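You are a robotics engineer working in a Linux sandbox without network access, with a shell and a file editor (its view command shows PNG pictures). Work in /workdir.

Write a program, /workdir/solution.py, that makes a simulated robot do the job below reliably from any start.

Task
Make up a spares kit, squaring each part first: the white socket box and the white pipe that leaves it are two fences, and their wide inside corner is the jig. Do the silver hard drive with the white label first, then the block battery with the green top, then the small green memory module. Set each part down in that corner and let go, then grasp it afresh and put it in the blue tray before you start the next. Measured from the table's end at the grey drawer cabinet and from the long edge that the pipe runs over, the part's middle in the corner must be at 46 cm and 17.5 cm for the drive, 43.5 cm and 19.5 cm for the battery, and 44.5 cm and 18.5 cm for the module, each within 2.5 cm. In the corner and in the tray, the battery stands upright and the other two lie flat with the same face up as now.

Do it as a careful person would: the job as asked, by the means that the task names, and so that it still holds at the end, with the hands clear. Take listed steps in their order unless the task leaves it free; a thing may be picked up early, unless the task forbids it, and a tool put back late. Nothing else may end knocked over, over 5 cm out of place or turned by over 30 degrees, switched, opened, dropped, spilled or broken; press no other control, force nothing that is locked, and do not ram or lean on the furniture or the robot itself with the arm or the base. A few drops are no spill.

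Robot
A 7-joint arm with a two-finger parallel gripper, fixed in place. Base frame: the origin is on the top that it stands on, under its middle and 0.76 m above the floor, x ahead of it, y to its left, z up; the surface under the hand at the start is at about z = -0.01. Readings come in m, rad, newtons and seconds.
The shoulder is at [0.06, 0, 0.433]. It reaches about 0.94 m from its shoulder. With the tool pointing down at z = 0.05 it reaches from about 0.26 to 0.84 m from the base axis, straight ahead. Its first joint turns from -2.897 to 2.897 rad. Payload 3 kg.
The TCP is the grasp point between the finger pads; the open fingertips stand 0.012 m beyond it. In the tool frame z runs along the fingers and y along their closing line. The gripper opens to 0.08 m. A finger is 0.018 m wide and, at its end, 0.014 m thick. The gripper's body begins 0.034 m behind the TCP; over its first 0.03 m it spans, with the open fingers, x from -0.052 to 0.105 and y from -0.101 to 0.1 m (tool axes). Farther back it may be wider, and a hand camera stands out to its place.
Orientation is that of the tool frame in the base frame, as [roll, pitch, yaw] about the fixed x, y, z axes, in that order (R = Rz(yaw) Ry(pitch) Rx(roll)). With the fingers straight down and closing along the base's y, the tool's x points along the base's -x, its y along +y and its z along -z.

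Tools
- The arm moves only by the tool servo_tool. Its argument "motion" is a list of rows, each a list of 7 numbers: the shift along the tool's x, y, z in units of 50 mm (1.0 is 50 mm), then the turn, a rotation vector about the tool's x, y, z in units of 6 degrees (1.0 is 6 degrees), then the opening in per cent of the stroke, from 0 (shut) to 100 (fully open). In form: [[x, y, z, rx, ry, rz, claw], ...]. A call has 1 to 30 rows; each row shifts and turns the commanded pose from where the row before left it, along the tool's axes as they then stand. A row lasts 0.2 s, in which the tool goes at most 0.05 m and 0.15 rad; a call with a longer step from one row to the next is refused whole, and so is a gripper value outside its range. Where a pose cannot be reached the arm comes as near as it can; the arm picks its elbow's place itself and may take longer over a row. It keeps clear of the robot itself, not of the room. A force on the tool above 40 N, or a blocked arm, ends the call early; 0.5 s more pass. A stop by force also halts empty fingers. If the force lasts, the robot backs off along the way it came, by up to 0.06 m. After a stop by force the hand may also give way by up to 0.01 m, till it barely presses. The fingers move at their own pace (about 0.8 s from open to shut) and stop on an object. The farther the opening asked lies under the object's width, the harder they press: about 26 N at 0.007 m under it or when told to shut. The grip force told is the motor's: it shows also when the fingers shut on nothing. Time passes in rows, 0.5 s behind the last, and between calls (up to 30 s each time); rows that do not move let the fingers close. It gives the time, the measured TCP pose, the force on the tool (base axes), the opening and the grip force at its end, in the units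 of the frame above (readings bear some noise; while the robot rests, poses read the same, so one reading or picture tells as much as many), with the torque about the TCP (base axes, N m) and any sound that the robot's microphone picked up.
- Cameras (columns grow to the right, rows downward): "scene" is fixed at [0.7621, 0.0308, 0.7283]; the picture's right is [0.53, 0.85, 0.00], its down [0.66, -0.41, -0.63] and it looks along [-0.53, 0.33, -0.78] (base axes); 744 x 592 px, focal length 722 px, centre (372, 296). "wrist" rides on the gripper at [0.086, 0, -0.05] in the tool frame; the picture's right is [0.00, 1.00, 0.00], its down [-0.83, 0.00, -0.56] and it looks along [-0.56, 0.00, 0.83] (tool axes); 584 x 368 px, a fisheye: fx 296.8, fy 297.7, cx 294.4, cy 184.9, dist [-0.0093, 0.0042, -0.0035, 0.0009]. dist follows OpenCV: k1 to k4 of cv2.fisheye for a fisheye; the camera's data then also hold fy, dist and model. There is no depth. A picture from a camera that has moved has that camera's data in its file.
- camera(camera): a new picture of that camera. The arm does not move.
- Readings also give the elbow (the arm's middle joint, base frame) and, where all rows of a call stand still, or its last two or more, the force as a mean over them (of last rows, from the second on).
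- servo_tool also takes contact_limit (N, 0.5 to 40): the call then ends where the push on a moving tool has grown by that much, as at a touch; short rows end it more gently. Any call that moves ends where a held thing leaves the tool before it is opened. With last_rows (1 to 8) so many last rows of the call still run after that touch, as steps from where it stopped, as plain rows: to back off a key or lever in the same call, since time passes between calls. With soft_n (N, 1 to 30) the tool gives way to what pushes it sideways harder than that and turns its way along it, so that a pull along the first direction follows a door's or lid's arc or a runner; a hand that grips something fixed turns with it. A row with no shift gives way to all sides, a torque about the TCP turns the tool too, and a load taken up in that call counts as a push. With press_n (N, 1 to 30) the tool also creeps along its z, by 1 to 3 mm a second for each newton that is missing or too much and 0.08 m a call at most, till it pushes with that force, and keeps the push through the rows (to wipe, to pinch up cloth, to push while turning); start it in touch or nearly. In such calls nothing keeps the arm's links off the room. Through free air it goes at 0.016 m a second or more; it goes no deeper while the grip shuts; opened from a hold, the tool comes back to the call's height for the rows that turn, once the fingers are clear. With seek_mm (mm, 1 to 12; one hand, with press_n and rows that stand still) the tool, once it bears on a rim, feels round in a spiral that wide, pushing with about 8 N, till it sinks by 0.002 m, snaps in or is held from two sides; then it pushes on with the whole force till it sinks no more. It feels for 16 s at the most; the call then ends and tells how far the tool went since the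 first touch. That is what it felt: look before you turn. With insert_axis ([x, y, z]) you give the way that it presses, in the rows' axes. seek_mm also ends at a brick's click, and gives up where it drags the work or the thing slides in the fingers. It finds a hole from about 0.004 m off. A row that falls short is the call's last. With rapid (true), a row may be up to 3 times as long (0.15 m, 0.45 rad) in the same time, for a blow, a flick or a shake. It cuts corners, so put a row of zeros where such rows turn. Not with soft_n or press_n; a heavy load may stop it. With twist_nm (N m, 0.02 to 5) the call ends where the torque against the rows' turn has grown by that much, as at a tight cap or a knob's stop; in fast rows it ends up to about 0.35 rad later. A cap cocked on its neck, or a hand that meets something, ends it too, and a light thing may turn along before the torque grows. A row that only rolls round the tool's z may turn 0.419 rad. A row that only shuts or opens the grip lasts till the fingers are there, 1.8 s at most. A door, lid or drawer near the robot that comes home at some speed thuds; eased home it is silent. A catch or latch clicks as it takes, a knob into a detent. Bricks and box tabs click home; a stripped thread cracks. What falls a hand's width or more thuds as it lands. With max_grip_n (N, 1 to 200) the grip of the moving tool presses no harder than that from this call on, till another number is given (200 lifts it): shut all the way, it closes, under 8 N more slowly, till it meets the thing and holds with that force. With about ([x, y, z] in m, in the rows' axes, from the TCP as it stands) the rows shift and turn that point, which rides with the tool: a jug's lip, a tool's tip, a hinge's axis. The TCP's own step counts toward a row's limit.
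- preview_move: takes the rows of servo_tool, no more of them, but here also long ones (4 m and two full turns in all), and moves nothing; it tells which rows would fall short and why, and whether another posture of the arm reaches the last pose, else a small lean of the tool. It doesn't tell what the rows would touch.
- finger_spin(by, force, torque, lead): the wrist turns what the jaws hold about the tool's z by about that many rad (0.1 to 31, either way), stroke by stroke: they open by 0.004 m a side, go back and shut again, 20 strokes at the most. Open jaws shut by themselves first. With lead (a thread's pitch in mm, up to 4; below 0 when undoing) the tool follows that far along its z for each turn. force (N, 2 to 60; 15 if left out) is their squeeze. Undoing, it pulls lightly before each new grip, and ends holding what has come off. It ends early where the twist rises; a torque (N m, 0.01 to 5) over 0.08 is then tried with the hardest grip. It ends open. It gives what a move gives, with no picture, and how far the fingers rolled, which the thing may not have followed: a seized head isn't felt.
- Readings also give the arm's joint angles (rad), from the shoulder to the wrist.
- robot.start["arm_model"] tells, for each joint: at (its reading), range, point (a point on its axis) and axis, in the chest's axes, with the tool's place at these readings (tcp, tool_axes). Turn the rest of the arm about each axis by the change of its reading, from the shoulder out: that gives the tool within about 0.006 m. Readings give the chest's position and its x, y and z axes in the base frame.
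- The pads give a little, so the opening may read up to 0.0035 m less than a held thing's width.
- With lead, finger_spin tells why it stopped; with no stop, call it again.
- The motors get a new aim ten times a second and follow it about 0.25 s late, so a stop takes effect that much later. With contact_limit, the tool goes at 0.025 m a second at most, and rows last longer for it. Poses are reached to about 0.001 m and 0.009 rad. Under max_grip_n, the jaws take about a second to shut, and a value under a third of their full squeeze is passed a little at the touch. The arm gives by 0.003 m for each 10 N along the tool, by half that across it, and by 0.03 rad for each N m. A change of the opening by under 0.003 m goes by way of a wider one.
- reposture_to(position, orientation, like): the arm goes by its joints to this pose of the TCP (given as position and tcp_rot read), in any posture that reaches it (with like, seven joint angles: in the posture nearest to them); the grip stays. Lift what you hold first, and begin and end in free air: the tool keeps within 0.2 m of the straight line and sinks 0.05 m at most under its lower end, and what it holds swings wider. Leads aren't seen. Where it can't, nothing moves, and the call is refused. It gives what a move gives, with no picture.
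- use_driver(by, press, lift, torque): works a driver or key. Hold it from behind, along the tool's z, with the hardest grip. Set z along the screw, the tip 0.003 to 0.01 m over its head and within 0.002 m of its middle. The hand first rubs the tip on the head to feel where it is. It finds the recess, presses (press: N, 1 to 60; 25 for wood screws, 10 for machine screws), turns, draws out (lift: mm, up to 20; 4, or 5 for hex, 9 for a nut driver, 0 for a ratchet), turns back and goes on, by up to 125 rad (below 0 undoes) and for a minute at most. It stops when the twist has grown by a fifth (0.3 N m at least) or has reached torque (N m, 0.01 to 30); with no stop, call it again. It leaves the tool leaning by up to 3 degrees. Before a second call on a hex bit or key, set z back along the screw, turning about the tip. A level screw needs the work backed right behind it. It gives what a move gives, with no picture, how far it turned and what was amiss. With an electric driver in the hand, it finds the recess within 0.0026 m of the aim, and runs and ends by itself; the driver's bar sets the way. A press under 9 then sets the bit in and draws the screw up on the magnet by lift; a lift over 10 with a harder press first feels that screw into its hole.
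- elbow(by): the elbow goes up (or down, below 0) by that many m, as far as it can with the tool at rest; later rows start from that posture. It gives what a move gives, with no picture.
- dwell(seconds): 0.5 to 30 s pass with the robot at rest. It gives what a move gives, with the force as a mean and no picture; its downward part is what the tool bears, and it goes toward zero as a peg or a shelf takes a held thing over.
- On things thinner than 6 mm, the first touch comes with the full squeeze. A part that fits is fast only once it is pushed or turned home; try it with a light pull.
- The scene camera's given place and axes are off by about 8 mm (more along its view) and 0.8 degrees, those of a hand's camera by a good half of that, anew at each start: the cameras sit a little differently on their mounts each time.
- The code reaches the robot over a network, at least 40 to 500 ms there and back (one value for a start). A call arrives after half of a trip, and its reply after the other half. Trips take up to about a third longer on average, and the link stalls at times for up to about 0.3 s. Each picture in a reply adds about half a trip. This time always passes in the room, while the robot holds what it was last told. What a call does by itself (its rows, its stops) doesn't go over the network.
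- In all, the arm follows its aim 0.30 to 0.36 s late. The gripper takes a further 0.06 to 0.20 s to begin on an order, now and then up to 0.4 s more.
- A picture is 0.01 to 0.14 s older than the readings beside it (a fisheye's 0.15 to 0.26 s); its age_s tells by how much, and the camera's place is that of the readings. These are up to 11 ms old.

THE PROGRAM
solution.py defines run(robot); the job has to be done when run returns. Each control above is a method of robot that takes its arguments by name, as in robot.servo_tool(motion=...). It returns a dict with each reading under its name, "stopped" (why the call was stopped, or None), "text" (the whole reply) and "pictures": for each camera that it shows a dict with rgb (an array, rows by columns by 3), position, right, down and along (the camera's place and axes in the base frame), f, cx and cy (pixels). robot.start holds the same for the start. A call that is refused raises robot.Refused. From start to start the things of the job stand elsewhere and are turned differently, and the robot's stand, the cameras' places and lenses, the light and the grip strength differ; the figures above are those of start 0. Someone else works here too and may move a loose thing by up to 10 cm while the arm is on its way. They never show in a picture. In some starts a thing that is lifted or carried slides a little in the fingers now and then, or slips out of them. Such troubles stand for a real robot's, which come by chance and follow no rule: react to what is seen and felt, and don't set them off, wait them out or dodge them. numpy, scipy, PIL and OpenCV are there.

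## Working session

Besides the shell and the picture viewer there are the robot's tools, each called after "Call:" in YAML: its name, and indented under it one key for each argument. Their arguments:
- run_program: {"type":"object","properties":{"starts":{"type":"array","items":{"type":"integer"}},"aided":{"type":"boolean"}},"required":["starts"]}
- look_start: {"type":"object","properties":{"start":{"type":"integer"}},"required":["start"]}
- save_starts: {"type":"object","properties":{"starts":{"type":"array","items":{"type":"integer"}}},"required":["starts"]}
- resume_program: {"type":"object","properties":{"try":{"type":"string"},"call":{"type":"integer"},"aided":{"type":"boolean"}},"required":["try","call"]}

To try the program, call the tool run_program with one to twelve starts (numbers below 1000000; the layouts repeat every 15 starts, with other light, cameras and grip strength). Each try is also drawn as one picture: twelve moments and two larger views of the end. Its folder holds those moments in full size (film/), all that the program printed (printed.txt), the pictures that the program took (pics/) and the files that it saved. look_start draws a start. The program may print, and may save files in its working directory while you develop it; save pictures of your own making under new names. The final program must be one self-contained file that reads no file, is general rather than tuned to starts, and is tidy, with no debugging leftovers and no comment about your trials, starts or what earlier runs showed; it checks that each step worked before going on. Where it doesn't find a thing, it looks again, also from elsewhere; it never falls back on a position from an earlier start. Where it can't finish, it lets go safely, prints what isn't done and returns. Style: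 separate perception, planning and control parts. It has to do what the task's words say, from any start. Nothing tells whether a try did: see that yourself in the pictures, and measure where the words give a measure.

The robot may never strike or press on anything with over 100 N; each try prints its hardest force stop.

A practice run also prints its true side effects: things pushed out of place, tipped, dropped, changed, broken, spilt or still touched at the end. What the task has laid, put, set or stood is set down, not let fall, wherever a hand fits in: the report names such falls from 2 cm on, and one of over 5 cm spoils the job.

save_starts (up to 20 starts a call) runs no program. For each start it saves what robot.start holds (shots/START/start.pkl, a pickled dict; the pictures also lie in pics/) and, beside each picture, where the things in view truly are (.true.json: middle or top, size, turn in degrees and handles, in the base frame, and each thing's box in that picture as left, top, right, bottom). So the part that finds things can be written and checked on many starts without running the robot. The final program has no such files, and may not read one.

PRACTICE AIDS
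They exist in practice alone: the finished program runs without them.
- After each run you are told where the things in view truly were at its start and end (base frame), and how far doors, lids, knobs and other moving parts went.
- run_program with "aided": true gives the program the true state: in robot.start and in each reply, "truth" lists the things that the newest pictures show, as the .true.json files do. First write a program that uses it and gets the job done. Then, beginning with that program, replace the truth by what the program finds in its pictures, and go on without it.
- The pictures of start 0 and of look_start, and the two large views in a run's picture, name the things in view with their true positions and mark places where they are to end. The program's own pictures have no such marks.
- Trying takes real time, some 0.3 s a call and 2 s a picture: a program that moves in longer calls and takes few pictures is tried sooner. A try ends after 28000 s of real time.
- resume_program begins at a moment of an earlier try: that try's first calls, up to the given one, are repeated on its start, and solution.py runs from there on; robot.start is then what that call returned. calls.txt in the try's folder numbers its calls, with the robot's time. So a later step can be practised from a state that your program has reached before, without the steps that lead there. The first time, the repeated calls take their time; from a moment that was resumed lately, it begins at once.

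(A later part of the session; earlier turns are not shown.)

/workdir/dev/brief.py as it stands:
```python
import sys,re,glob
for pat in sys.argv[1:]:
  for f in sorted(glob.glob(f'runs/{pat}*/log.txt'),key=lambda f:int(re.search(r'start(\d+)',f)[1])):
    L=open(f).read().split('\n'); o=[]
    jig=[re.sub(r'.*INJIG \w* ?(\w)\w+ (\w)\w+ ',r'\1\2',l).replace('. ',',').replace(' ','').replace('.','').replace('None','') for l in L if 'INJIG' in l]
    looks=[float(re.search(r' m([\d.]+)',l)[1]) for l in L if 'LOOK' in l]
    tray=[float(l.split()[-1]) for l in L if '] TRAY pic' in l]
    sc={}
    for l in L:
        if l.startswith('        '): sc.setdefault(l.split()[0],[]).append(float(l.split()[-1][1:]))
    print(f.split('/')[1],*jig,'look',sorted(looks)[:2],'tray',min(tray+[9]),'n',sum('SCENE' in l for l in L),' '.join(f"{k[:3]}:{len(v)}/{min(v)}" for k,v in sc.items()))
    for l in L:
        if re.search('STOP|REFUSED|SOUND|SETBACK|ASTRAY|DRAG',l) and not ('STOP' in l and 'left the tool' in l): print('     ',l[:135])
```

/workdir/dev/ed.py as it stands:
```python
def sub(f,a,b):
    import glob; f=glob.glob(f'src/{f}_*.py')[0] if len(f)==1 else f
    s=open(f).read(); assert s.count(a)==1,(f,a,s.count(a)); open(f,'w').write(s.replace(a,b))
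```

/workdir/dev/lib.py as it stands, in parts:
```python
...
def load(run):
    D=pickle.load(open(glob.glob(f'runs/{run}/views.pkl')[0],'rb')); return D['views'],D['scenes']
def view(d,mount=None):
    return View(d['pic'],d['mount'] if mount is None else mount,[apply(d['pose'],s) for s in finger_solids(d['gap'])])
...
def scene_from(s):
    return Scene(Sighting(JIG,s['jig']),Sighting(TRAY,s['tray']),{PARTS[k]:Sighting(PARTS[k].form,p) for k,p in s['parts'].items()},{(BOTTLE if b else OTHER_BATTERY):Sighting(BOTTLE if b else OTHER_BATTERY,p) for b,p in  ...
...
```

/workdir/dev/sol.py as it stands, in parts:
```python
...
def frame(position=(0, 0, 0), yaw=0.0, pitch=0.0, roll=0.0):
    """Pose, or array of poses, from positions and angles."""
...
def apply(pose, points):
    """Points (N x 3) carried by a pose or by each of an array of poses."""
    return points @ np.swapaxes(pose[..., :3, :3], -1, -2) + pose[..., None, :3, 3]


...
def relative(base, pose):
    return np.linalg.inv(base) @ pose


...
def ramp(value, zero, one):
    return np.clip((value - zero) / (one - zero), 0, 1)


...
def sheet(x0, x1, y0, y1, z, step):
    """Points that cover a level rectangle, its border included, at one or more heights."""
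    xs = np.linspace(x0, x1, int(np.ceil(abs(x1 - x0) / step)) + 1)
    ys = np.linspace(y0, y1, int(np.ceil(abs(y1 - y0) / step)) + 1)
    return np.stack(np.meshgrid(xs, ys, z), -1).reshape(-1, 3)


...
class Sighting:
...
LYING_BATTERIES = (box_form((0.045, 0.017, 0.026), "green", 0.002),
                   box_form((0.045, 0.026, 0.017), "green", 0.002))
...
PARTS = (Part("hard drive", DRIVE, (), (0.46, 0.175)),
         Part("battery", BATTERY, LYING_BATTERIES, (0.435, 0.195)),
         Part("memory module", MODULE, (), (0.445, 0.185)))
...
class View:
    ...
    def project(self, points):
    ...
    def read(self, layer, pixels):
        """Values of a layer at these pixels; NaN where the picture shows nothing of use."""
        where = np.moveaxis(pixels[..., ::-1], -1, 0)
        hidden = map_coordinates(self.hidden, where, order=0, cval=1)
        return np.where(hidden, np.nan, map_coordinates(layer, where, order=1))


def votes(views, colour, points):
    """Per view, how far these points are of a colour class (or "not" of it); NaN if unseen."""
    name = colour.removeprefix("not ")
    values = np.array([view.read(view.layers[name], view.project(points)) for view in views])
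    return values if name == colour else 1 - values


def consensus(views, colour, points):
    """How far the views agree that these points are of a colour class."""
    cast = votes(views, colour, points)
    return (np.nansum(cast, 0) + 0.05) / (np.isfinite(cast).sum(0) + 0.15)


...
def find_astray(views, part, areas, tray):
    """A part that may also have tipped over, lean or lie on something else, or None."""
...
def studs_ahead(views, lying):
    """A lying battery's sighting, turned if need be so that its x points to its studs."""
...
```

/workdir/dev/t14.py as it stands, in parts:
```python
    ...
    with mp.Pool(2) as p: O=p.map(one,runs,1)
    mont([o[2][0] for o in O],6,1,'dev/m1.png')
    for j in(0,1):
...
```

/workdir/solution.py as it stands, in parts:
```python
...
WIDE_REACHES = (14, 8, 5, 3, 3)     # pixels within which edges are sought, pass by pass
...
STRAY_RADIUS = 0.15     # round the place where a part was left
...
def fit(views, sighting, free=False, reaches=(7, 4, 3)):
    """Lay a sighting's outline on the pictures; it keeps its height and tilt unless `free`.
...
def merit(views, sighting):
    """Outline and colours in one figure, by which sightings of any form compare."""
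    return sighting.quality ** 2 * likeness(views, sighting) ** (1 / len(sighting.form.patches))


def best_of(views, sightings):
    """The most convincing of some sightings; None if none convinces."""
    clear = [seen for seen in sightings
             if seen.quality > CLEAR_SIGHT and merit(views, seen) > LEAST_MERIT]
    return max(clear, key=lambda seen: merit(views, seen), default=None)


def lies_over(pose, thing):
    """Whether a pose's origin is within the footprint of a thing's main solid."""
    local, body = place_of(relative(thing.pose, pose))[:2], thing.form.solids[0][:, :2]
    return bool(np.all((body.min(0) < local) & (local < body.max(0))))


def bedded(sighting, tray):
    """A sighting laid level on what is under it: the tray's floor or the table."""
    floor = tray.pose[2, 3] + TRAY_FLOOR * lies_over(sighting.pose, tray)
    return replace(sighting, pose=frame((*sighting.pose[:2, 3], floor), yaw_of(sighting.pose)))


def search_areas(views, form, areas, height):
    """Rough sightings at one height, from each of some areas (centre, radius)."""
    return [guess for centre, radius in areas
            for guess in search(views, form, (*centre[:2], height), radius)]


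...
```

```bash
cd /workdir && cat dev/debug.py dev/topple.py dev/resume.py dev/lib.py dev/ed.py; python3 dev/brief.py 015 | cut -c1-220
```

```text
# ---------------- dev logging (not part of the final program) ----------------
import pickle as _pk, traceback as _tb
np.set_printoptions(precision=4, suppress=True, linewidth=200)
_L, _V, _S = [], [], {"t": 0, "truth": []}
_N = {DRIVE: "spare hard drive", MODULE: "spare memory module", TRAY: "blue parts tray", BATTERY: "block battery", OTHER_BATTERY: "block battery", LYING_BATTERIES[0]: "block battery", LYING_BATTERIES[1]: "block battery", BOTTLE: "flux cleaner bottle", JIG: "jig"}
def _log(*a): _L.append(f"[{_S['t']:.0f} c{_S.get('n',0)}] " + " ".join(map(str, a)))
def _true(s):
    c = [t for t in _S["truth"] if t["name"] == _N[s.form] and "centre" in t]
    return min(c, key=lambda t: np.linalg.norm(t["centre"][:2] - s.pose[:2, 3]), default=None)
def _d(s):
    if s is None: return "None"
    t = _true(s); e = ""
    if t: e = f" err {((s.pose[:2,3]-t['centre'][:2])*1000).round(1)} {wrap(yaw_of(s.pose)/DEG-t['yaw']-90*(s.form is MODULE),180):.0f}d tilt {t['tilt']}"
    return f"{_N[s.form].split()[-1]}{s.form.size[2]*1000:.0f} {place_of(s.pose).round(3)} y{yaw_of(s.pose)/DEG:.0f} t{tilt_of(s.pose)/DEG:.0f} q{s.quality:.2f}{e}"
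class _R:
    def __init__(s, r): s.r = r; s.Refused = r.Refused
    def __getattr__(s, n):
        def f(**k):
            _S["n"] = _S.get("n", 0) + 1
            try: d = getattr(s.r, n)(**k)
            except s.Refused as e: _log("REFUSED", n, np.round(k.get("position", 0), 3), np.round(k.get("like", 0), 2), e); raise
            if n == "camera":
                tr = d.get("truth") or []; tr = tr["things"] if isinstance(tr, dict) else tr
                names = {t["name"] for t in tr}; _S["truth"] = tr + [t for t in _S["truth"] if t["name"] not in names or (t["name"] == "block battery" and sum(x["name"] == "block battery" for x in tr) < 2)][:60]
                a = _S["job"].arm; _V.append(dict(cam=k["camera"], pic=d["pictures"][k["camera"]], truth=tr, pose=a.pose, gap=a.gap, mount=a.mount, t=_S["t"]))
            else:
                _S["t"] = d["time"]
                _log("   .", n, len(k.get("motion", [])), k.get("contact_limit", ""), d["position"], "F", d["wrist_force"], "gap", d["finger_gap"], "q", np.round(d["joint angles"], 2), (d["stopped"] or "")[:60])
                for l in d["text"].split("\n"):
                    if "sound" in l or "heard" in l: _log("SOUND", l)
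                if d["stopped"] and "as was asked" not in d["stopped"]: _log("STOP", d["stopped"])
            return d
        return f
def _wrap(owner, name, after):
    g = owner if isinstance(owner, dict) else None; old = g[name] if g else getattr(owner, name)
    def new(*a, **k):
        try: r = old(*a, **k)
        except Setback as e: _log("SETBACK in", name, e); raise
        after(r, *a); return r
    g.__setitem__(name, new) if g else setattr(owner, name, new)
def _scene(r, views, *a):
    _S.setdefault("scenes", []).append(dict(n=len(_V), jig=r.jig.pose, tray=r.tray.pose, clutter=r.clutter.copy(), parts={PARTS.index(p): s.pose for p, s in r.parts.items()}, by={f is BOTTLE: s.pose for f, s in r.bystanders.items()}))
    _log(f"SCENE pic{len(_V)}", *["\n        " + _d(s) + f" m{merit(views, s):.2f}" for s in r.things()])
def _plan(r, T, seen, *a):
    g, pl = r; _log(f"PLAN w{g.width} b{g.bite:.3f} off{g.held[0,3]*1000:.0f} p{tilt_of(g.hand)/DEG:.0f} c{g.cost:.1f} ->", place_of(pl), f"tilt {tilt_of(pl @ np.linalg.inv(g.held))/DEG:.0f}")
def _fit(r, views, s, *a, **k):
    if len(views) == 1: _log(f"LOOK pic{len(_V)-1}", _d(r), f"m{merit(views, r):.2f} moved {distance(r.pose, s.pose)*1000:.1f}")
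def _injig(r, sc, part):
    t = _true(sc.parts[part]); uv = lambda p: (place_of(relative(sc.jig.pose, p))[:2] + JIG_ON_TABLE - part.middle) * 1000
    _log("INJIG", part.name, r, uv(sc.parts[part].pose).round(), t and uv(frame(t["centre"])).round())
_G = globals()
_wrap(_G, "read_scene", _scene); _wrap(_G, "plan_transfer", _plan); _wrap(_G, "fit", _fit); _wrap(Scene, "in_jig", _injig)
_wrap(_G, "agreement", lambda r, *a: _log(f"TRAY pic{len(_V)-1} tray {r:.2f}"))
_wrap(_G, "plan_drag", lambda r, *a: _log("DRAG", place_of(r[0]), r[1]))
_wrap(_G, "plan_route", lambda r, *a: _log("   . route", (r[:, 2, 3] * 1000).round()))
_wrap(_G, "find_astray", lambda r, *a: _log(f"ASTRAY pic{len(_V)}", _d(r), r and f"m{merit(a[0], r):.2f}"))
_wrap(_G, "calibrate", lambda r, *a: _log("CAL", (place_of(r[0]) * 1000).round(1), (Rotation.from_matrix(r[0][:3, :3]).as_rotvec() * 1000).round(1), r[1][0].pose[2, 3].round(4)))
_wrap(KitJob, "__init__", lambda r, job, *a: _S.__setitem__("job", job)); _wrap(KitJob, "work", lambda *a: None)
_run = run
def run(robot):
    global MOST_ROUNDS
    MOST_ROUNDS = 12
    try: _run(_R(robot))
    finally:
        open("log.txt", "w").write("\n".join(_L) + "\n"); _pk.dump(dict(views=_V, scenes=_S.get("scenes")), open("views.pkl", "wb"))
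# dev: topple the battery on purpose (before the job), then work on the battery alone
def _topple(job, quarter, where, yaw):
    part = PARTS[1]; sc = job.scene; seen = sc.parts[part]; T = Terrain(sc, part); best = None
    for g in rated_grips(T, seen):
        if not np.isfinite(g.cost) or g.width != (0.017, 0.026)[quarter] or abs(tilt_of(g.hand) - 20 * DEG) > .01 or abs(g.held[0, 3]) > .02: continue
        lean = -2 * coordinates(g.hand)[4]
        for dy in np.arange(12) * 30 * DEG:
            H = sc.jig.pose @ frame((*where, 0), yaw + dy, -coordinates(g.hand)[4] * 1.1); pts = apply(H @ g.held, seen.form.solids[0]); H = shifted(H, (sc.jig.pose[2, 3] - pts[:, 2].min()) * UP)
            if np.isfinite(T.hindrance(H[None], g.opening))[0]: best = g, H; break
        if best: break
    g, H = best
    job.pick_up(job.aim(part, g.hand), g)
    job.follow(plan_route(T, job.arm.pose, H, np.r_[finger_points(g.width), apply(g.held, filling(seen.form, 0.008))], .02))
    job.set_down(H, g); job.left_at[part] = H; _log("DRAG toppled")
def run(robot):
    r = _R(robot); job = KitJob(r); rng = np.random.default_rng(int(abs(robot.start["pictures"]["scene"]["rgb"].sum())))
    try:
        job.get_bearings(); part = PARTS[1]; n = 0
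        for _ in range(9):
            try:
                views = job.survey()
                if not job.has_stayed(part): job.inspect(part, views)
                if job.scene.rests_well(part):
                    if n == 2: break
                    if n == 0: job.transfer(part, lambda sc, p: (sc.jig.pose @ frame((.09, -.1, 0), np.arange(8) * 45 * DEG), np.zeros(8)))
                    _topple(job, (n + int(rng.integers(2)) * 0 + _S.setdefault("k", int(rng.integers(2)))) % 2, [(.05, -.06), (-.12, -.0)][n], rng.uniform(0, 6.28)); n += 1
                else: job.advance(part)
            except Setback as e:
                print("Setback", e); job.setbacks += 1; job.free_the_hand()
    finally:
        open("log.txt", "w").write("\n".join(_L) + "\n"); _pk.dump(dict(views=_V, scenes=_S.get("scenes"), studs=_S.get("studs")), open("views.pkl", "wb"))
_wrap(_G, "studs_ahead", lambda r, *a: _S.setdefault("studs", []).append((len(_V), LYING_BATTERIES.index(r.form), r.pose)))
_gb = KitJob.get_bearings
def _get(job):
    job.arm.set_opening(STROKE) if job.arm.gap > .07 or job.arm.gap < .003 and job.arm.pose[2, 3] > .07 else job.free_the_hand()
    _gb(job); job.packed = {p for p in PARTS if job.scene.in_tray(p)}
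KitJob.get_bearings = _get
import glob,pickle,time,sys,numpy as np
np.set_printoptions(precision=4,suppress=True,linewidth=200)
open('dev/sol.py','w').write(''.join(open(f).read() for f in sorted(glob.glob('src/*.py'))))
from sol import *
from mont import mont
NAMES={'spare hard drive':DRIVE,'spare memory module':MODULE,'blue parts tray':TRAY}
def truths(ds):
    tr={}
    ty=([t['yaw'] for d in ds for t in d['truth'] if t['name'] in('orange work table','insulating tape')]+[0])[0]
    for d in ds:
        for t in d['truth']:
            if 'centre' not in t: continue
            n=t['name']
            if n=='block battery' and abs(wrap(t['yaw']-ty+15,360))<1.1: n='blue'
            tr[n]=t
    return tr
def err(s,t,off=0):
    if s is None: return 'NONE'
    if t is None: return '?'
    e=(place_of(s.pose)[:2]-t['centre'][:2])*1000
    return f"{np.hypot(*e):.1f}mm/{np.degrees(wrap(yaw_of(s.pose)-np.radians(t['yaw']+off),np.pi)):.0f}d q{s.quality:.2f}"
def mkview(d,mount=np.eye(4)):
    H=frame(d['p']); H[:3,:3]=d['R']; H=H@HAND_TO_TOOL
    return View(d['pic'],mount,[apply(H,s) for s in finger_solids(d['gap'])]) if d['cam']=='wrist' else View(d['pic'])
def draw(rgb,v,sightings,k=1):
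    im=cv2.resize(np.ascontiguousarray(rgb[:,:,::-1]),None,fx=k,fy=k)
    for s in sightings:
        if s is None: continue
        for p in v.project(Outline._sample(v,s)[0]): cv2.circle(im,tuple(np.round((p+.5)*k-.5).astype(int).tolist()),0 if k<2 else 1,(0,255,255),-1)
    return im
def load(run):
    D=pickle.load(open(glob.glob(f'runs/{run}/views.pkl')[0],'rb')); return D['views'],D['scenes']
def view(d,mount=None):
    return View(d['pic'],d['mount'] if mount is None else mount,[apply(d['pose'],s) for s in finger_solids(d['gap'])])
def true_parts(ds,sc=None):
    """true sightings (level) of the three parts from the newest truths in ds"""
    out={}
    for d in ds:
        for t in d['truth']:
            if 'centre' not in t or 'foot_top_z' not in t: continue
            P=frame((*t['centre'][:2],t['foot_top_z'][0]),t['yaw']*DEG); n=t['name']
            if n=='spare hard drive': out[0]=(P,t['tilt'])
            if n=='spare memory module': out[2]=(P@frame(yaw=np.pi/2),t['tilt'])
            if n=='block battery':
                blue=abs(wrap(t['yaw']*DEG-yaw_of(sc['jig'])-np.pi+15*DEG))<1.6*DEG
                out[3 if blue else 1]=(P,t['tilt'])
    return out
def scene_from(s):
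    return Scene(Sighting(JIG,s['jig']),Sighting(TRAY,s['tray']),{PARTS[k]:Sighting(PARTS[k].form,p) for k,p in s['parts'].items()},{(BOTTLE if b else OTHER_BATTERY):Sighting(BOTTLE if b else OTHER_BATTERY,p) for b,p in s['by'].items()},s['clutter'].copy())
def terr_img(sc,k=2):
    T=Terrain(sc); im=cv2.applyColorMap(np.clip(np.sqrt(T.widened[0]/.06)*255,0,255).astype(np.uint8),cv2.COLORMAP_BONE)
    return cv2.resize(np.ascontiguousarray(im.transpose(1,0,2)[::-1][170:490,100:420]),None,fx=k,fy=k,interpolation=0)
def sub(f,a,b):
    import glob; f=glob.glob(f'src/{f}_*.py')[0] if len(f)==1 else f
    s=open(f).read(); assert s.count(a)==1,(f,a,s.count(a)); open(f,'w').write(s.replace(a,b))
015_start3 look [0.6, 0.63] tray 9 n 7 jig:7/0.0 tra:7/0.66 dri:7/0.98 bat:12/0.38 mod:7/0.69 bot:7/0.21
      [202 c90] DRAG toppled
      [233 c109] ASTRAY pic21 battery17 [0.203 0.497 0.   ] y87 t0 q0.92 err [-0.5 -0.6] -90d tilt 90 m0.74
      [288 c130] ASTRAY pic26 battery17 [0.202 0.497 0.   ] y87 t0 q0.87 err [-0.7 -0.8] -90d tilt 90 m0.73
      [378 c170] ASTRAY pic32 battery45 [0.169 0.501 0.   ] y167 t0 q0.90 err [0.2 0.4] 2d tilt 0 m0.53
      [428 c187] ASTRAY pic37 battery45 [0.169 0.501 0.   ] y165 t0 q0.93 err [-0.4  0.3] -0d tilt 0 m0.82
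      [484 c208] DRAG toppled
      [511 c226] ASTRAY pic43 battery26 [0.37 0.41 0.  ] y81 t0 q0.81 err [-0.   1.3] 0d tilt 90 m0.62
      [562 c244] ASTRAY pic48 battery26 [0.37 0.41 0.  ] y81 t0 q0.82 err [-0.3  1.4] 0d tilt 90 m0.65
      [650 c285] ASTRAY pic54 battery45 [0.137 0.5   0.   ] y74 t0 q1.00 err [1.  0.8] -1d tilt 0 m0.65
      [695 c304] ASTRAY pic59 battery45 [0.136 0.499 0.   ] y75 t0 q0.95 err [0.4 0.5] -0d tilt 0 m0.85
015_start8 look [0.47, 0.57] tray 9 n 7 jig:7/0.0 tra:7/0.7 dri:7/0.77 bat:12/0.38 mod:7/0.64 bot:7/0.18
      [193 c96] DRAG toppled
      [217 c115] ASTRAY pic21 battery26 [ 0.678 -0.132 -0.01 ] y170 t0 q0.76 err [-0.  -0.1] -0d tilt 90 m0.54
      [266 c132] ASTRAY pic26 battery26 [ 0.679 -0.132 -0.01 ] y170 t0 q0.92 err [ 1.1 -0.4] -0d tilt 90 m0.81
      [357 c178] ASTRAY pic32 battery45 [ 0.512  0.11  -0.01 ] y15 t0 q0.92 err [-0.6 -0.6] -0d tilt 0 m0.63
      [406 c197] ASTRAY pic37 battery45 [ 0.512  0.11  -0.01 ] y15 t0 q0.82 err [-0.7 -0.6] 0d tilt 0 m0.63
      [458 c218] DRAG toppled
      [481 c236] ASTRAY pic43 battery17 [ 0.541 -0.078 -0.01 ] y168 t0 q0.85 err [-2.   0.1] -90d tilt 90 m0.66
      [530 c254] ASTRAY pic48 battery17 [ 0.541 -0.078 -0.01 ] y168 t0 q0.90 err [-1.9  0. ] -90d tilt 90 m0.78
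      [618 c297] ASTRAY pic54 battery45 [ 0.445  0.077 -0.01 ] y107 t0 q0.94 err [-0.5 -0.6] 2d tilt 0 m0.64
      [660 c316] ASTRAY pic59 battery45 [ 0.445  0.077 -0.01 ] y105 t0 q0.81 err [-0.5 -0.5] 0d tilt 0 m0.61
015_start13 look [0.44, 0.5] tray 9 n 9 jig:9/0.0 tra:9/0.69 dri:9/0.7 bat:14/0.33 mod:9/0.61 bot:9/0.19
      [191 c89] DRAG toppled
      [217 c107] ASTRAY pic21 battery26 [ 0.608  0.351 -0.01 ] y37 t0 q0.69 err [0.8 0.4] 0d tilt 90 m0.44
      [270 c126] ASTRAY pic26 battery26 [ 0.609  0.351 -0.01 ] y37 t0 q0.78 err [1.7 0.4] 0d tilt 90 m0.59
      [360 c167] ASTRAY pic32 battery45 [ 0.409  0.268 -0.01 ] y28 t0 q0.65 err [-0.7 -0.3] -2d tilt 0 m0.34
      [414 c188] ASTRAY pic37 battery45 [ 0.409  0.268 -0.01 ] y30 t0 q0.86 err [-0.7 -0.4] -0d tilt 0 m0.63
      [472 c209] DRAG toppled
      [496 c226] ASTRAY pic43 battery17 [ 0.451  0.291 -0.01 ] y154 t0 q0.87 err [ 0.8 -0.3] -90d tilt 90 m0.71
      [546 c243] ASTRAY pic48 battery17 [ 0.451  0.291 -0.01 ] y154 t0 q0.87 err [ 1.1 -0.4] 90d tilt 90 m0.71
      [626 c277] ASTRAY pic54 battery17 [ 0.397  0.268 -0.01 ] y20 t0 q0.79 err [1.1 1. ] 89d tilt 90 m0.59
      [676 c299] ASTRAY pic59 battery17 [ 0.397  0.268 -0.01 ] y21 t0 q0.82 err [1. 1.] 90d tilt 90 m0.63
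      [747 c331] ASTRAY pic65 battery17 [ 0.364  0.294 -0.01 ] y124 t0 q0.70 err [ 0.4 -1.4] -89d tilt 90 m0.46
      [792 c348] ASTRAY pic70 battery17 [ 0.365  0.293 -0.01 ] y123 t0 q0.75 err [ 0.8 -1.6] -90d tilt 90 m0.53
      [888 c390] ASTRAY pic76 battery45 [ 0.091  0.451 -0.01 ] y-179 t0 q0.98 err [-0.8  0.7] 1d tilt 0 m0.46
      [934 c408] ASTRAY pic81 battery45 [ 0.092  0.45  -0.01 ] y180 t0 q0.77 err [-0.5 -0.1] -0d tilt 0 m0.56
```

```bash
cd /workdir && cat dev/mont.py; cat > dev/t20.py <<'EOF'
from lib import *
cases=[]
for run in ['015_start3','015_start8','015_start13']:
    D=pickle.load(open(f'runs/{run}/views.pkl','rb'))
    for n,k,pose in D['studs']:
        cases.append((run,n,[d for d in D['views'][n-5:n]],k,pose))
V,S=load('014_start3')
vs=[view(d) for d in V[14:19]]
sc=scene_from(S[-1])
t=[t for t in V[16]['truth'] if t['name']=='block battery' and t['tilt']>45][0]
seen=find_astray(vs,PARTS[1],[(np.array(t['centre']),.1)],sc.tray)
p=seen.pose if seen.pose[0,0]>0 else seen.pose@frame(yaw=np.pi)
print(p, seen.form.size)
cases.append(('014',19,V[14:19],LYING_BATTERIES.index(seen.form),p))
pickle.dump(cases,open('dev/studs.pkl','wb'))
rows=[]
for run,n,ds,k,pose in cases:
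    f=LYING_BATTERIES[k]; L,W,H=f.size; ims=[]
    for d in ds:
        v=view(d); c=v.project(apply(pose,np.array([[0,0,H/2]])))[0]
        K=2.2; M=np.array([[K,0,110-K*c[0]],[0,K,100-K*c[1]]])
        im=cv2.warpAffine(np.ascontiguousarray(d['pic']['rgb'][:,:,::-1]),M,(220,200),flags=cv2.INTER_CUBIC)
        q=v.project(apply(pose,np.array([[L/2+.012,0,H/2]])))[0]@M[:,:2].T+M[:,2]
        cv2.circle(im,tuple(np.round(q).astype(int).tolist()),2,(255,0,255),-1)
        ims.append(im)
    rows.append(np.hstack(ims))
cv2.imwrite('dev/m1.png',np.vstack(rows)); print(len(cases))
EOF
OMP_NUM_THREADS=1 python3 dev/t20.py 2>&1 | tail
```

```text
import sys,cv2,numpy as np
def mont(files,cols,scale,out):
    ims=[cv2.imread(f) if isinstance(f,str) else f for f in files]
    ims=[cv2.resize(i,None,fx=scale,fy=scale,interpolation=cv2.INTER_AREA if scale<1 else cv2.INTER_CUBIC) for i in ims]
    h=max(i.shape[0] for i in ims); w=max(i.shape[1] for i in ims)
    rows=(len(ims)+cols-1)//cols
    M=np.zeros((rows*h,cols*w,3),np.uint8)
    for k,i in enumerate(ims):
        M[k//cols*h:k//cols*h+i.shape[0],k%cols*w:k%cols*w+i.shape[1]]=i
    cv2.imwrite(out,M)
if __name__=='__main__':
    mont(sys.argv[4:],int(sys.argv[2]),float(sys.argv[3]),sys.argv[1])
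[[ 0.9977 -0.0681  0.      0.4683]
 [ 0.0681  0.9977  0.      0.1261]
 [ 0.      0.      1.      0.0035]
 [ 0.      0.      0.      1.    ]] (0.045, 0.017, 0.026)
9
```

View /workdir/dev/m1.png

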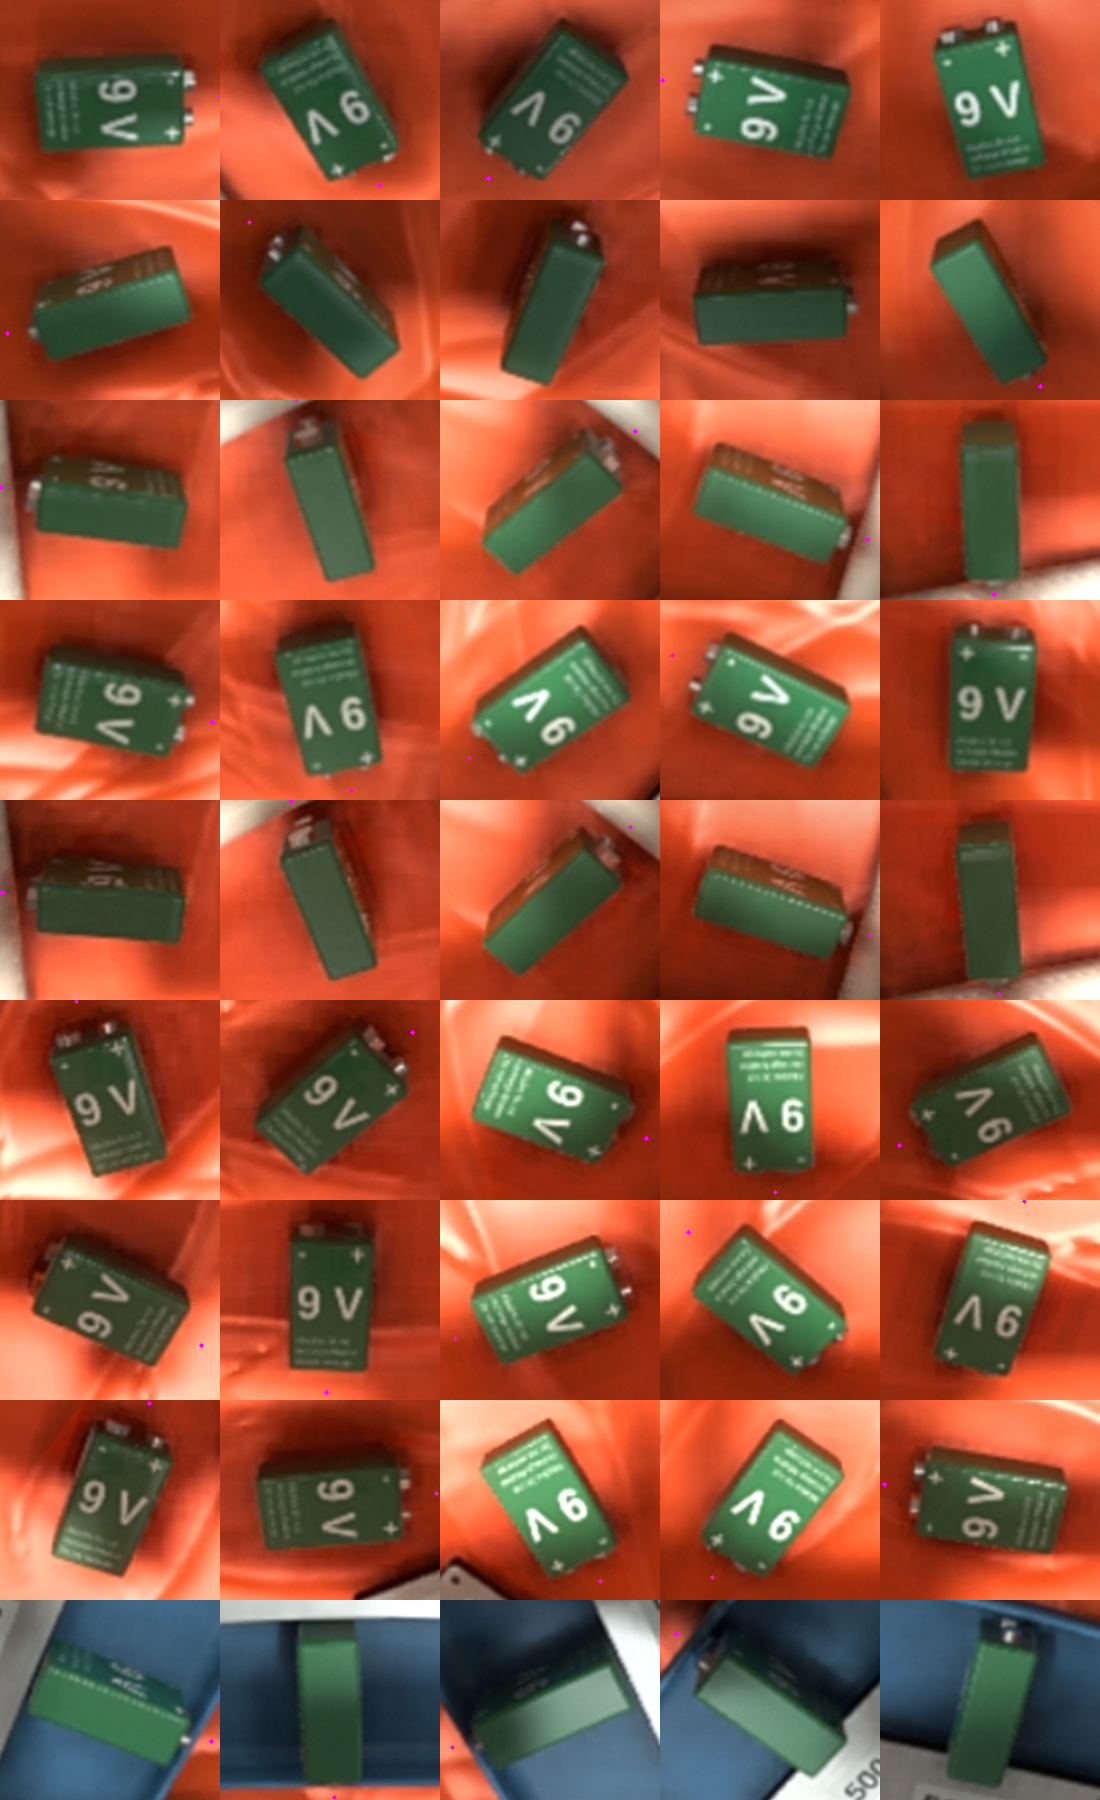

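```bash
cd /workdir && cat > dev/t21.py <<'EOF'
from lib import *
cases=pickle.load(open('dev/studs.pkl','rb'))
for K in (5,7,9,11):
  for xs in ((0.001,0.004),):
    out=[]
    for run,n,ds,k,pose in cases:
        f=LYING_BATTERIES[k]; L,W,H=f.size
        studs=sheet(L/2+xs[0],L/2+xs[1],-(W/2-.004 if W>H else .003),(W/2-.004 if W>H else .003),H/2+np.linspace(-1,1,7)*(H/2-.004 if H>W else .003),0.001)
        r=[]
        for P in pose@frame(yaw=[0,np.pi]):
            vals=[]
            for d in ds:
                v=view(d)
                rgb=cv2.GaussianBlur(d['pic']['rgb'].astype(np.float32),(0,0),.7); least=rgb.min(2)
                th=cv2.morphologyEx(least,cv2.MORPH_TOPHAT,np.ones((K,K)))/(least+30)
                if relative(P,v.pose)[0,3]>0: vals.append(np.nanmean(v.read(th,v.project(apply(P,studs)))))
            r.append(np.mean(vals))
        out.append(f"{r[0]*100:.1f}/{r[1]*100:.1f}")
    print(K,xs,*out)
EOF
OMP_NUM_THREADS=1 python3 dev/t21.py 2>&1 | tail
```

```text
5 (0.001, 0.004) 8.6/0.3 13.8/1.1 10.6/0.2 7.8/0.4 10.7/0.2 12.5/1.5 2.3/6.2 11.5/0.1 8.8/0.4
7 (0.001, 0.004) 14.8/0.5 19.8/2.0 18.5/0.4 11.3/0.5 18.8/0.5 19.1/2.0 3.5/8.7 16.7/0.1 13.3/0.7
9 (0.001, 0.004) 16.9/0.6 23.1/3.8 22.6/0.6 12.8/0.5 24.4/0.7 21.4/2.5 4.1/10.9 19.0/0.1 17.6/1.4
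11 (0.001, 0.004) 18.2/0.7 25.9/5.9 24.3/0.7 14.0/0.5 26.2/0.9 23.3/3.2 4.5/12.8 23.0/0.1 19.1/2.1
```

```bash
cd /workdir && cat > dev/t21.py <<'EOF'
from lib import *
import warnings; warnings.simplefilter('ignore')
cases=pickle.load(open('dev/studs.pkl','rb'))
VS=[[view(d) for d in c[2]] for c in cases]
def th(a,K): return cv2.morphologyEx(a,cv2.MORPH_TOPHAT,np.ones((K,K)))
def lay(name,d,v):
    rgb=cv2.GaussianBlur(d['pic']['rgb'].astype(np.float32),(0,0),.7); least=rgb.min(2); most=rgb.max(2)
    if name=='th': return th(least,7)/(least+30)
    if name=='pale': return v.layers['pale']
    if name=='thpale': return th(v.layers['pale'],15)
    if name=='thgrey': return th((least+5)/(most+5),11)
    if name=='thp': return v.layers['pale']*ramp(th(least,9)/(least+30),.02,.1)
for name in ('th','pale','thpale','thgrey','thp'):
  for xs in ((0.001,0.004),(0.002,0.004)):
   for lim in (0,-.03):
    out=[]
    for (run,n,ds,k,pose),vs in zip(cases,VS):
        f=LYING_BATTERIES[k]; L,W,H=f.size
        studs=sheet(L/2+xs[0],L/2+xs[1],-(W/2-.005),(W/2-.005),H/2+np.linspace(-1,1,7)*(H/2-.005),0.001)
        r=[]
        for P in pose@frame(yaw=[0,np.pi]):
            vals=[np.nanmean(v.read(lay(name,d,v),v.project(apply(P,studs)))) for d,v in zip(ds,vs) if relative(P,v.pose)[0,3]>lim]
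            r.append(np.nanmean(vals))
        out.append(f"{r[0]*100:4.1f}/{r[1]*100:4.1f}")
    print(name.ljust(7),xs,lim,*out,sep='\t')
EOF
OMP_NUM_THREADS=1 python3 dev/t21.py 2>&1 | tail -20
```

```text
th     	(0.001, 0.004)	0	15.0/ 0.4	19.1/ 2.0	18.1/ 0.4	11.5/ 0.4	18.2/ 0.5	18.6/ 1.8	 3.5/ 8.6	16.7/ 0.1	12.3/ 0.7
th     	(0.001, 0.004)	-0.03	15.0/ 0.5	16.9/ 2.3	18.1/ 1.0	13.4/ 0.4	15.9/ 1.7	13.3/ 1.8	 3.5/ 8.6	16.7/ 0.6	12.3/ 0.7
th     	(0.002, 0.004)	0	12.8/ 0.5	17.2/ 2.0	15.9/ 0.5	 9.4/ 0.4	18.0/ 0.5	15.6/ 2.1	 4.6/ 7.6	14.2/ 0.1	10.9/ 0.9
th     	(0.002, 0.004)	-0.03	12.8/ 0.4	15.7/ 2.3	15.9/ 0.9	12.2/ 0.4	16.0/ 1.8	11.4/ 2.1	 4.6/ 7.6	14.2/ 0.4	10.9/ 0.9
pale   	(0.001, 0.004)	0	20.6/ 0.0	17.0/ 0.0	20.4/ 5.4	 5.7/ 0.0	11.4/ 0.0	 5.2/ 0.0	12.3/ 1.3	 7.6/ 0.1	31.8/83.6
pale   	(0.001, 0.004)	-0.03	20.6/ 0.8	16.6/ 0.5	20.4/ 4.6	10.7/ 0.0	12.2/ 0.9	 5.3/ 0.0	12.3/ 1.3	 7.6/ 1.0	31.8/83.6
pale   	(0.002, 0.004)	0	12.6/ 0.0	11.7/ 0.0	14.4/ 4.1	 1.6/ 0.0	 7.0/ 0.0	 3.0/ 0.0	16.3/ 0.4	 3.1/ 0.1	22.4/90.4
pale   	(0.002, 0.004)	-0.03	12.6/ 0.2	12.9/ 0.1	14.4/ 3.5	 7.6/ 0.0	 9.8/ 0.4	 3.4/ 0.0	16.3/ 0.4	 3.1/ 0.1	22.4/90.4
thpale 	(0.001, 0.004)	0	20.6/ 0.0	17.0/ 0.0	20.4/ 5.4	 5.7/ 0.0	11.4/ 0.0	 5.2/ 0.0	12.3/ 1.3	 7.6/ 0.0	31.8/ 1.8
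thpale 	(0.001, 0.004)	-0.03	20.6/ 0.8	16.6/ 0.5	20.4/ 4.6	10.7/ 0.0	12.2/ 0.9	 5.3/ 0.0	12.3/ 1.3	 7.6/ 1.0	31.8/ 1.8
thpale 	(0.002, 0.004)	0	12.6/ 0.0	11.7/ 0.0	14.4/ 4.1	 1.6/ 0.0	 7.0/ 0.0	 3.0/ 0.0	16.3/ 0.4	 3.1/ 0.0	22.4/ 1.4
thpale 	(0.002, 0.004)	-0.03	12.6/ 0.2	12.9/ 0.1	14.4/ 3.5	 7.6/ 0.0	 9.8/ 0.4	 3.4/ 0.0	16.3/ 0.4	 3.1/ 0.1	22.4/ 1.4
thgrey 	(0.001, 0.004)	0	13.4/ 0.2	15.3/ 1.7	 7.1/ 0.5	 7.3/ 0.4	11.9/ 0.4	 8.8/ 1.0	 3.2/ 6.0	13.6/ 0.1	11.9/ 0.8
thgrey 	(0.001, 0.004)	-0.03	13.4/ 1.2	14.4/ 2.2	 7.1/ 1.6	10.3/ 0.4	10.4/ 1.4	 7.6/ 1.0	 3.2/ 6.0	13.6/ 0.7	11.9/ 0.8
thgrey 	(0.002, 0.004)	0	11.0/ 0.3	14.1/ 2.0	 6.6/ 0.5	 6.0/ 0.4	12.5/ 0.4	 7.7/ 1.3	 4.1/ 5.8	11.7/ 0.1	 8.9/ 1.0
thgrey 	(0.002, 0.004)	-0.03	11.0/ 0.6	13.6/ 2.1	 6.6/ 1.4	 9.5/ 0.4	11.1/ 1.1	 6.9/ 1.3	 4.1/ 5.8	11.7/ 0.4	 8.9/ 1.0
thp    	(0.001, 0.004)	0	19.9/ 0.0	16.0/ 0.0	20.2/ 0.1	 5.7/ 0.0	10.8/ 0.0	 5.2/ 0.0	11.7/ 1.3	 7.6/ 0.0	30.2/10.1
thp    	(0.001, 0.004)	-0.03	19.9/ 0.1	15.3/ 0.1	20.2/ 0.3	10.3/ 0.0	11.3/ 0.3	 4.3/ 0.0	11.7/ 1.3	 7.6/ 0.3	30.2/10.1
thp    	(0.002, 0.004)	0	12.5/ 0.0	11.3/ 0.0	14.3/ 0.1	 1.6/ 0.0	 6.9/ 0.0	 3.0/ 0.0	15.6/ 0.4	 3.1/ 0.0	21.6/13.4
thp    	(0.002, 0.004)	-0.03	12.5/ 0.0	12.0/ 0.0	14.3/ 0.3	 7.4/ 0.0	 9.1/ 0.1	 2.8/ 0.0	15.6/ 0.4	 3.1/ 0.0	21.6/13.4
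```

```bash
cd /workdir && python3 - <<'EOF'
import sys; sys.path.insert(0,'dev')
from ed import sub
sub('b','''    The "least step" is the drop over two pixels that makes an edge; it is less in the shade.
    """''','''    A "speck" is small, pale and brighter than what is round it. The "least step" is the drop
    over two pixels that makes an edge; it is less in the shade.
    """''')
sub('b','''    return {"green": green, "blue": blue, "pale": pale, "cloth": cloth.astype(np.float32),
''','''    small, bright = (cv2.morphologyEx(x, cv2.MORPH_TOPHAT, np.ones((13, 13))) for x in (pale, least))
    return {"green": green, "blue": blue, "pale": pale, "cloth": cloth.astype(np.float32),
            "speck": small * ramp(bright / (least + 30), 0.02, 0.1),
''')
sub('b','''    end = sheet(length / 2, length / 2 + 0.002, -0.4 * width, 0.4 * width,
                np.linspace(0.1, 0.9, 9) * height, 0.002)
    poses = lying.pose @ frame(yaw=[0, np.pi])
    shine = consensus(views, "pale", apply(poses, end)).mean(1)
    return replace(lying, pose=poses[shine.argmax()])
''','''    studs = sheet(length / 2 + 0.001, length / 2 + 0.004, 0.005 - width / 2, width / 2 - 0.005,
                  np.linspace(0.005, height - 0.005, 7), 0.001)

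    def shine(pose):
        facing = [view for view in views if relative(pose, view.pose)[0, 3] > -length / 2]
        return np.mean(consensus(facing, "speck", apply(pose, studs)))

    return replace(lying, pose=max(lying.pose @ frame(yaw=[0, np.pi]), key=shine))
''')
EOF
cat > dev/t21.py <<'EOF'
from lib import *
import sol
cases=pickle.load(open('dev/studs.pkl','rb'))
old=sol.consensus; rec=[]
def c(*a):
    r=old(*a); rec.append(round(float(np.mean(r))*100,1)); return r
sol.consensus=c
rng=np.random.default_rng(0)
for run,n,ds,k,pose in cases:
    vs=[view(d) for d in ds]; rec.clear(); ok=[]
    for i in range(5):
        p=pose@frame((rng.normal(size=3)*[.001,.001,0])*(i>0),np.pi*(i%2))
        ok.append(int(relative(pose,studs_ahead(vs,Sighting(LYING_BATTERIES[k],p)).pose)[0,0]>0))
    print(run,ok,rec)
EOF
OMP_NUM_THREADS=1 python3 dev/t21.py 2>&1 | tail -20
```

```text
015_start3 [1, 1, 1, 1, 1] [20.8, 1.5, 1.5, 19.1, 7.8, 1.7, 1.2, 26.6, 26.3, 1.2]
015_start3 [1, 1, 1, 1, 1] [16.8, 1.8, 1.8, 12.3, 8.3, 2.2, 2.0, 10.4, 23.2, 1.7]
015_start8 [1, 1, 1, 1, 1] [21.0, 2.2, 2.3, 16.1, 25.8, 2.1, 2.4, 7.5, 9.6, 2.4]
015_start8 [1, 1, 1, 1, 1] [11.5, 1.6, 1.8, 3.3, 17.1, 1.6, 1.6, 17.0, 8.4, 1.6]
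015_start13 [1, 1, 1, 1, 1] [12.1, 1.9, 1.8, 14.1, 4.3, 2.3, 1.6, 14.3, 6.2, 2.2]
015_start13 [1, 1, 1, 1, 1] [7.2, 1.6, 1.6, 4.8, 9.3, 1.6, 1.6, 10.9, 3.8, 1.9]
015_start13 [1, 1, 1, 1, 1] [13.4, 2.9, 2.1, 8.8, 14.4, 3.0, 1.7, 5.3, 12.8, 2.6]
015_start13 [1, 1, 1, 1, 1] [8.9, 1.6, 1.3, 17.0, 8.1, 1.7, 1.9, 4.9, 4.8, 1.6]
014 [1, 1, 1, 1, 1] [31.5, 1.6, 1.6, 48.6, 49.3, 1.6, 1.6, 41.0, 26.9, 1.6]
```

```bash
cd /workdir && grep -n "speck" src/*.py && python3 - <<'EOF'
import sys; sys.path.insert(0,'dev')
from ed import sub
sub('b','''        return np.mean(consensus(facing, "speck", apply(pose, studs)))
''','''        return np.nansum(votes(facing, "speck", apply(pose, studs)))
''')
EOF
OMP_NUM_THREADS=1 python3 dev/t21.py 2>&1 | tail -20
```

```text
src/b_perception.py:20:    A "speck" is small, pale and brighter than what is round it. The "least step" is the drop
src/b_perception.py:36:            "speck": small * ramp(bright / (least + 30), 0.02, 0.1),
src/b_perception.py:288:        return np.mean(consensus(facing, "speck", apply(pose, studs)))
015_start3 [1, 1, 1, 1, 1] []
015_start3 [1, 1, 1, 1, 1] []
015_start8 [1, 1, 1, 1, 1] []
015_start8 [1, 1, 1, 1, 1] []
015_start13 [1, 1, 1, 1, 1] []
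015_start13 [1, 1, 1, 1, 1] []
015_start13 [1, 1, 1, 1, 1] []
015_start13 [1, 1, 1, 1, 1] []
014 [1, 1, 1, 1, 1] []
```

```bash
cd /workdir && python3 - <<'EOF'
import sys; sys.path.insert(0,'dev')
from ed import sub
sub('b','''def find_astray(views, part, areas, tray):
    """A part that may also have tipped over, lean or lie on something else, or None."""
    table = tray.pose[2, 3]
    guesses = [guess for form in (part.form, *part.fallen) for height in (0, 0.012, 0.025, 0.04)
               for guess in search_areas(views, form, areas, table + height)]
    fits = [fit(views, guess, True, WIDE_REACHES) for guess in guesses]
    seen = best_of(views, [one for one in fits if -0.006 < one.pose[2, 3] - table < 0.055])
    if seen is None:
        return None
    level = fit(views, bedded(seen, tray))
''','''def find_astray(views, part, areas, scene):
    """A part that may also have tipped over, lean or lie on something else, or None."""
    table = scene.tray.pose[2, 3]
    others = [(seen, merit(views, seen)) for other, seen in scene.parts.items() if other is not part]

    def plausible(one):
        return -0.006 < one.pose[2, 3] - table < 0.055 and all(
            merit(views, one) > rating for other, rating in others if lies_over(one.pose, other))

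    guesses = [guess for form in (part.form, *part.fallen) for height in (0, 0.012, 0.025, 0.04)
               for guess in search_areas(views, form, areas, table + height)]
    seen = best_of(views, filter(plausible, (fit(views, guess, True, WIDE_REACHES)
                                             for guess in guesses)))
    if seen is None:
        return None
    level = fit(views, bedded(seen, scene.tray))
''')
sub('e','find_astray(views, part, areas, scene.tray)','find_astray(views, part, areas, scene)')
sub('e','[(spot, STRAY_RADIUS)], scene.tray)','[(spot, STRAY_RADIUS)], scene)')
EOF
cat src/*.py dev/debug.py dev/resume.py > solution.py && python3 -c "import solution"
```

```text
(no output)
```

```bash
cd /workdir && python3 - <<'EOF'
import sys; sys.path.insert(0,'dev')
from ed import sub
sub('b','''    others = [(seen, merit(views, seen)) for other, seen in scene.parts.items() if other is not part]
''','''    lookalikes = [seen for other, seen in scene.parts.items()
                  if other is not part and other.form.colour == part.form.colour]
''')
sub('b','''        return -0.006 < one.pose[2, 3] - table < 0.055 and all(
            merit(views, one) > rating for other, rating in others if lies_over(one.pose, other))
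''','''        return -0.006 < one.pose[2, 3] - table < 0.055 and not any(
            lies_over(one.pose, seen) and merit(views, seen) > merit(views, one)
            for seen in lookalikes)
''')
EOF
cat src/*.py dev/debug.py dev/resume.py > solution.py && python3 -c "import solution" && echo ok
```

```text
ok
```

Call:
resume_program:
  try: "005_start3"
  call: 169
  aided: true

```text
start 3: the program ran to its end; ended at 693 s after 196 calls; force stops 0; side effects: none; picture: runs/016_start3/film.png
truly, at the start (base frame, m): spare hard drive middle [0.442, 0.31, 0.004], turned 8.0 degrees; blue parts tray top [0.399, 0.12, 0.003], turned 3.0 degrees; block battery middle [0.5, 0.38, 0.024], turned -139.0 degrees; spare memory module middle [0.603, 0.314, 0.002], turned -12.0 degrees; blue parts tray middle [0.399, 0.12, 0.009], turned 3.0 degrees; dusting brush middle [0.598, 0.144, 0.004], turned 84.0 degrees; block battery middle [0.549, 0.4, 0.024], turned -15.0 degrees; socket box switch middle [0.245, 0.376, 0.045], turned to 12.0 degrees (shut -12.0, open 12.0)
truly, at the end (base frame, m): spare hard drive middle [0.41, 0.121, 0.008], turned -87.0 degrees; blue parts tray top [0.399, 0.12, 0.003], turned 3.0 degrees; block battery middle [0.339, 0.166, 0.028], turned -177.0 degrees; spare memory module middle [0.34, 0.118, 0.006], turned -177.0 degrees; block battery middle [0.549, 0.4, 0.024], turned -15.0 degrees; flux cleaner bottle middle [0.56, 0.54, 0.112], turned -110.0 degrees; socket box switch middle [0.245, 0.376, 0.045], turned to 12.0 degrees (shut -12.0, open 12.0); blue parts tray middle [0.399, 0.12, 0.009], turned 3.0 degrees; dusting brush middle [0.598, 0.144, 0.004], turned 84.0 degrees; insulating tape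 middle [0.42, 0.54, 0.01], turned 0.0 degrees; foam wiping pad middle [0.325, 0.54, 0.012]
truly, parts that move: socket box switch turns from -12 (shut) to 12 (open) degrees: 12 at the start, 12 to 12 on the way, 12 at the end; flux cleaner bottle trigger turns from 0 (shut) to 20 (open) degrees: -0 at the start, -0 to -0 on the way, -0 at the end
The kit is complete: all three parts were squared and are in the tray.
```

```bash
cd /workdir && python3 dev/brief.py 016 | cut -c1-200
```

```text
016_start3 rT[2,-6][3,-7] look [0.47, 0.56] tray 0.99 n 5 jig:5/0.0 tra:5/0.68 dri:5/0.87 mod:5/0.59 bat:7/0.42 bot:5/0.27
      [362 c50] ASTRAY pic14 battery26 [0.468 0.126 0.003] y4 t0 q0.82 err [-1.7  0.1] -2d tilt 90 m0.61
      [410 c67] ASTRAY pic19 battery26 [0.468 0.126 0.003] y4 t0 q0.86 err [-1.8  0.1] -2d tilt 90 m0.70
      [499 c107] ASTRAY pic25 battery17 [ 0.49  -0.023  0.022] y89 t90 q1.00 err [-0.9 -8.1] 89d tilt 0 m0.77
      [549 c125] ASTRAY pic30 battery45 [ 0.49  -0.015  0.   ] y-0 t0 q0.88 err [-0.6  0.1] -0d tilt 0 m0.72
```

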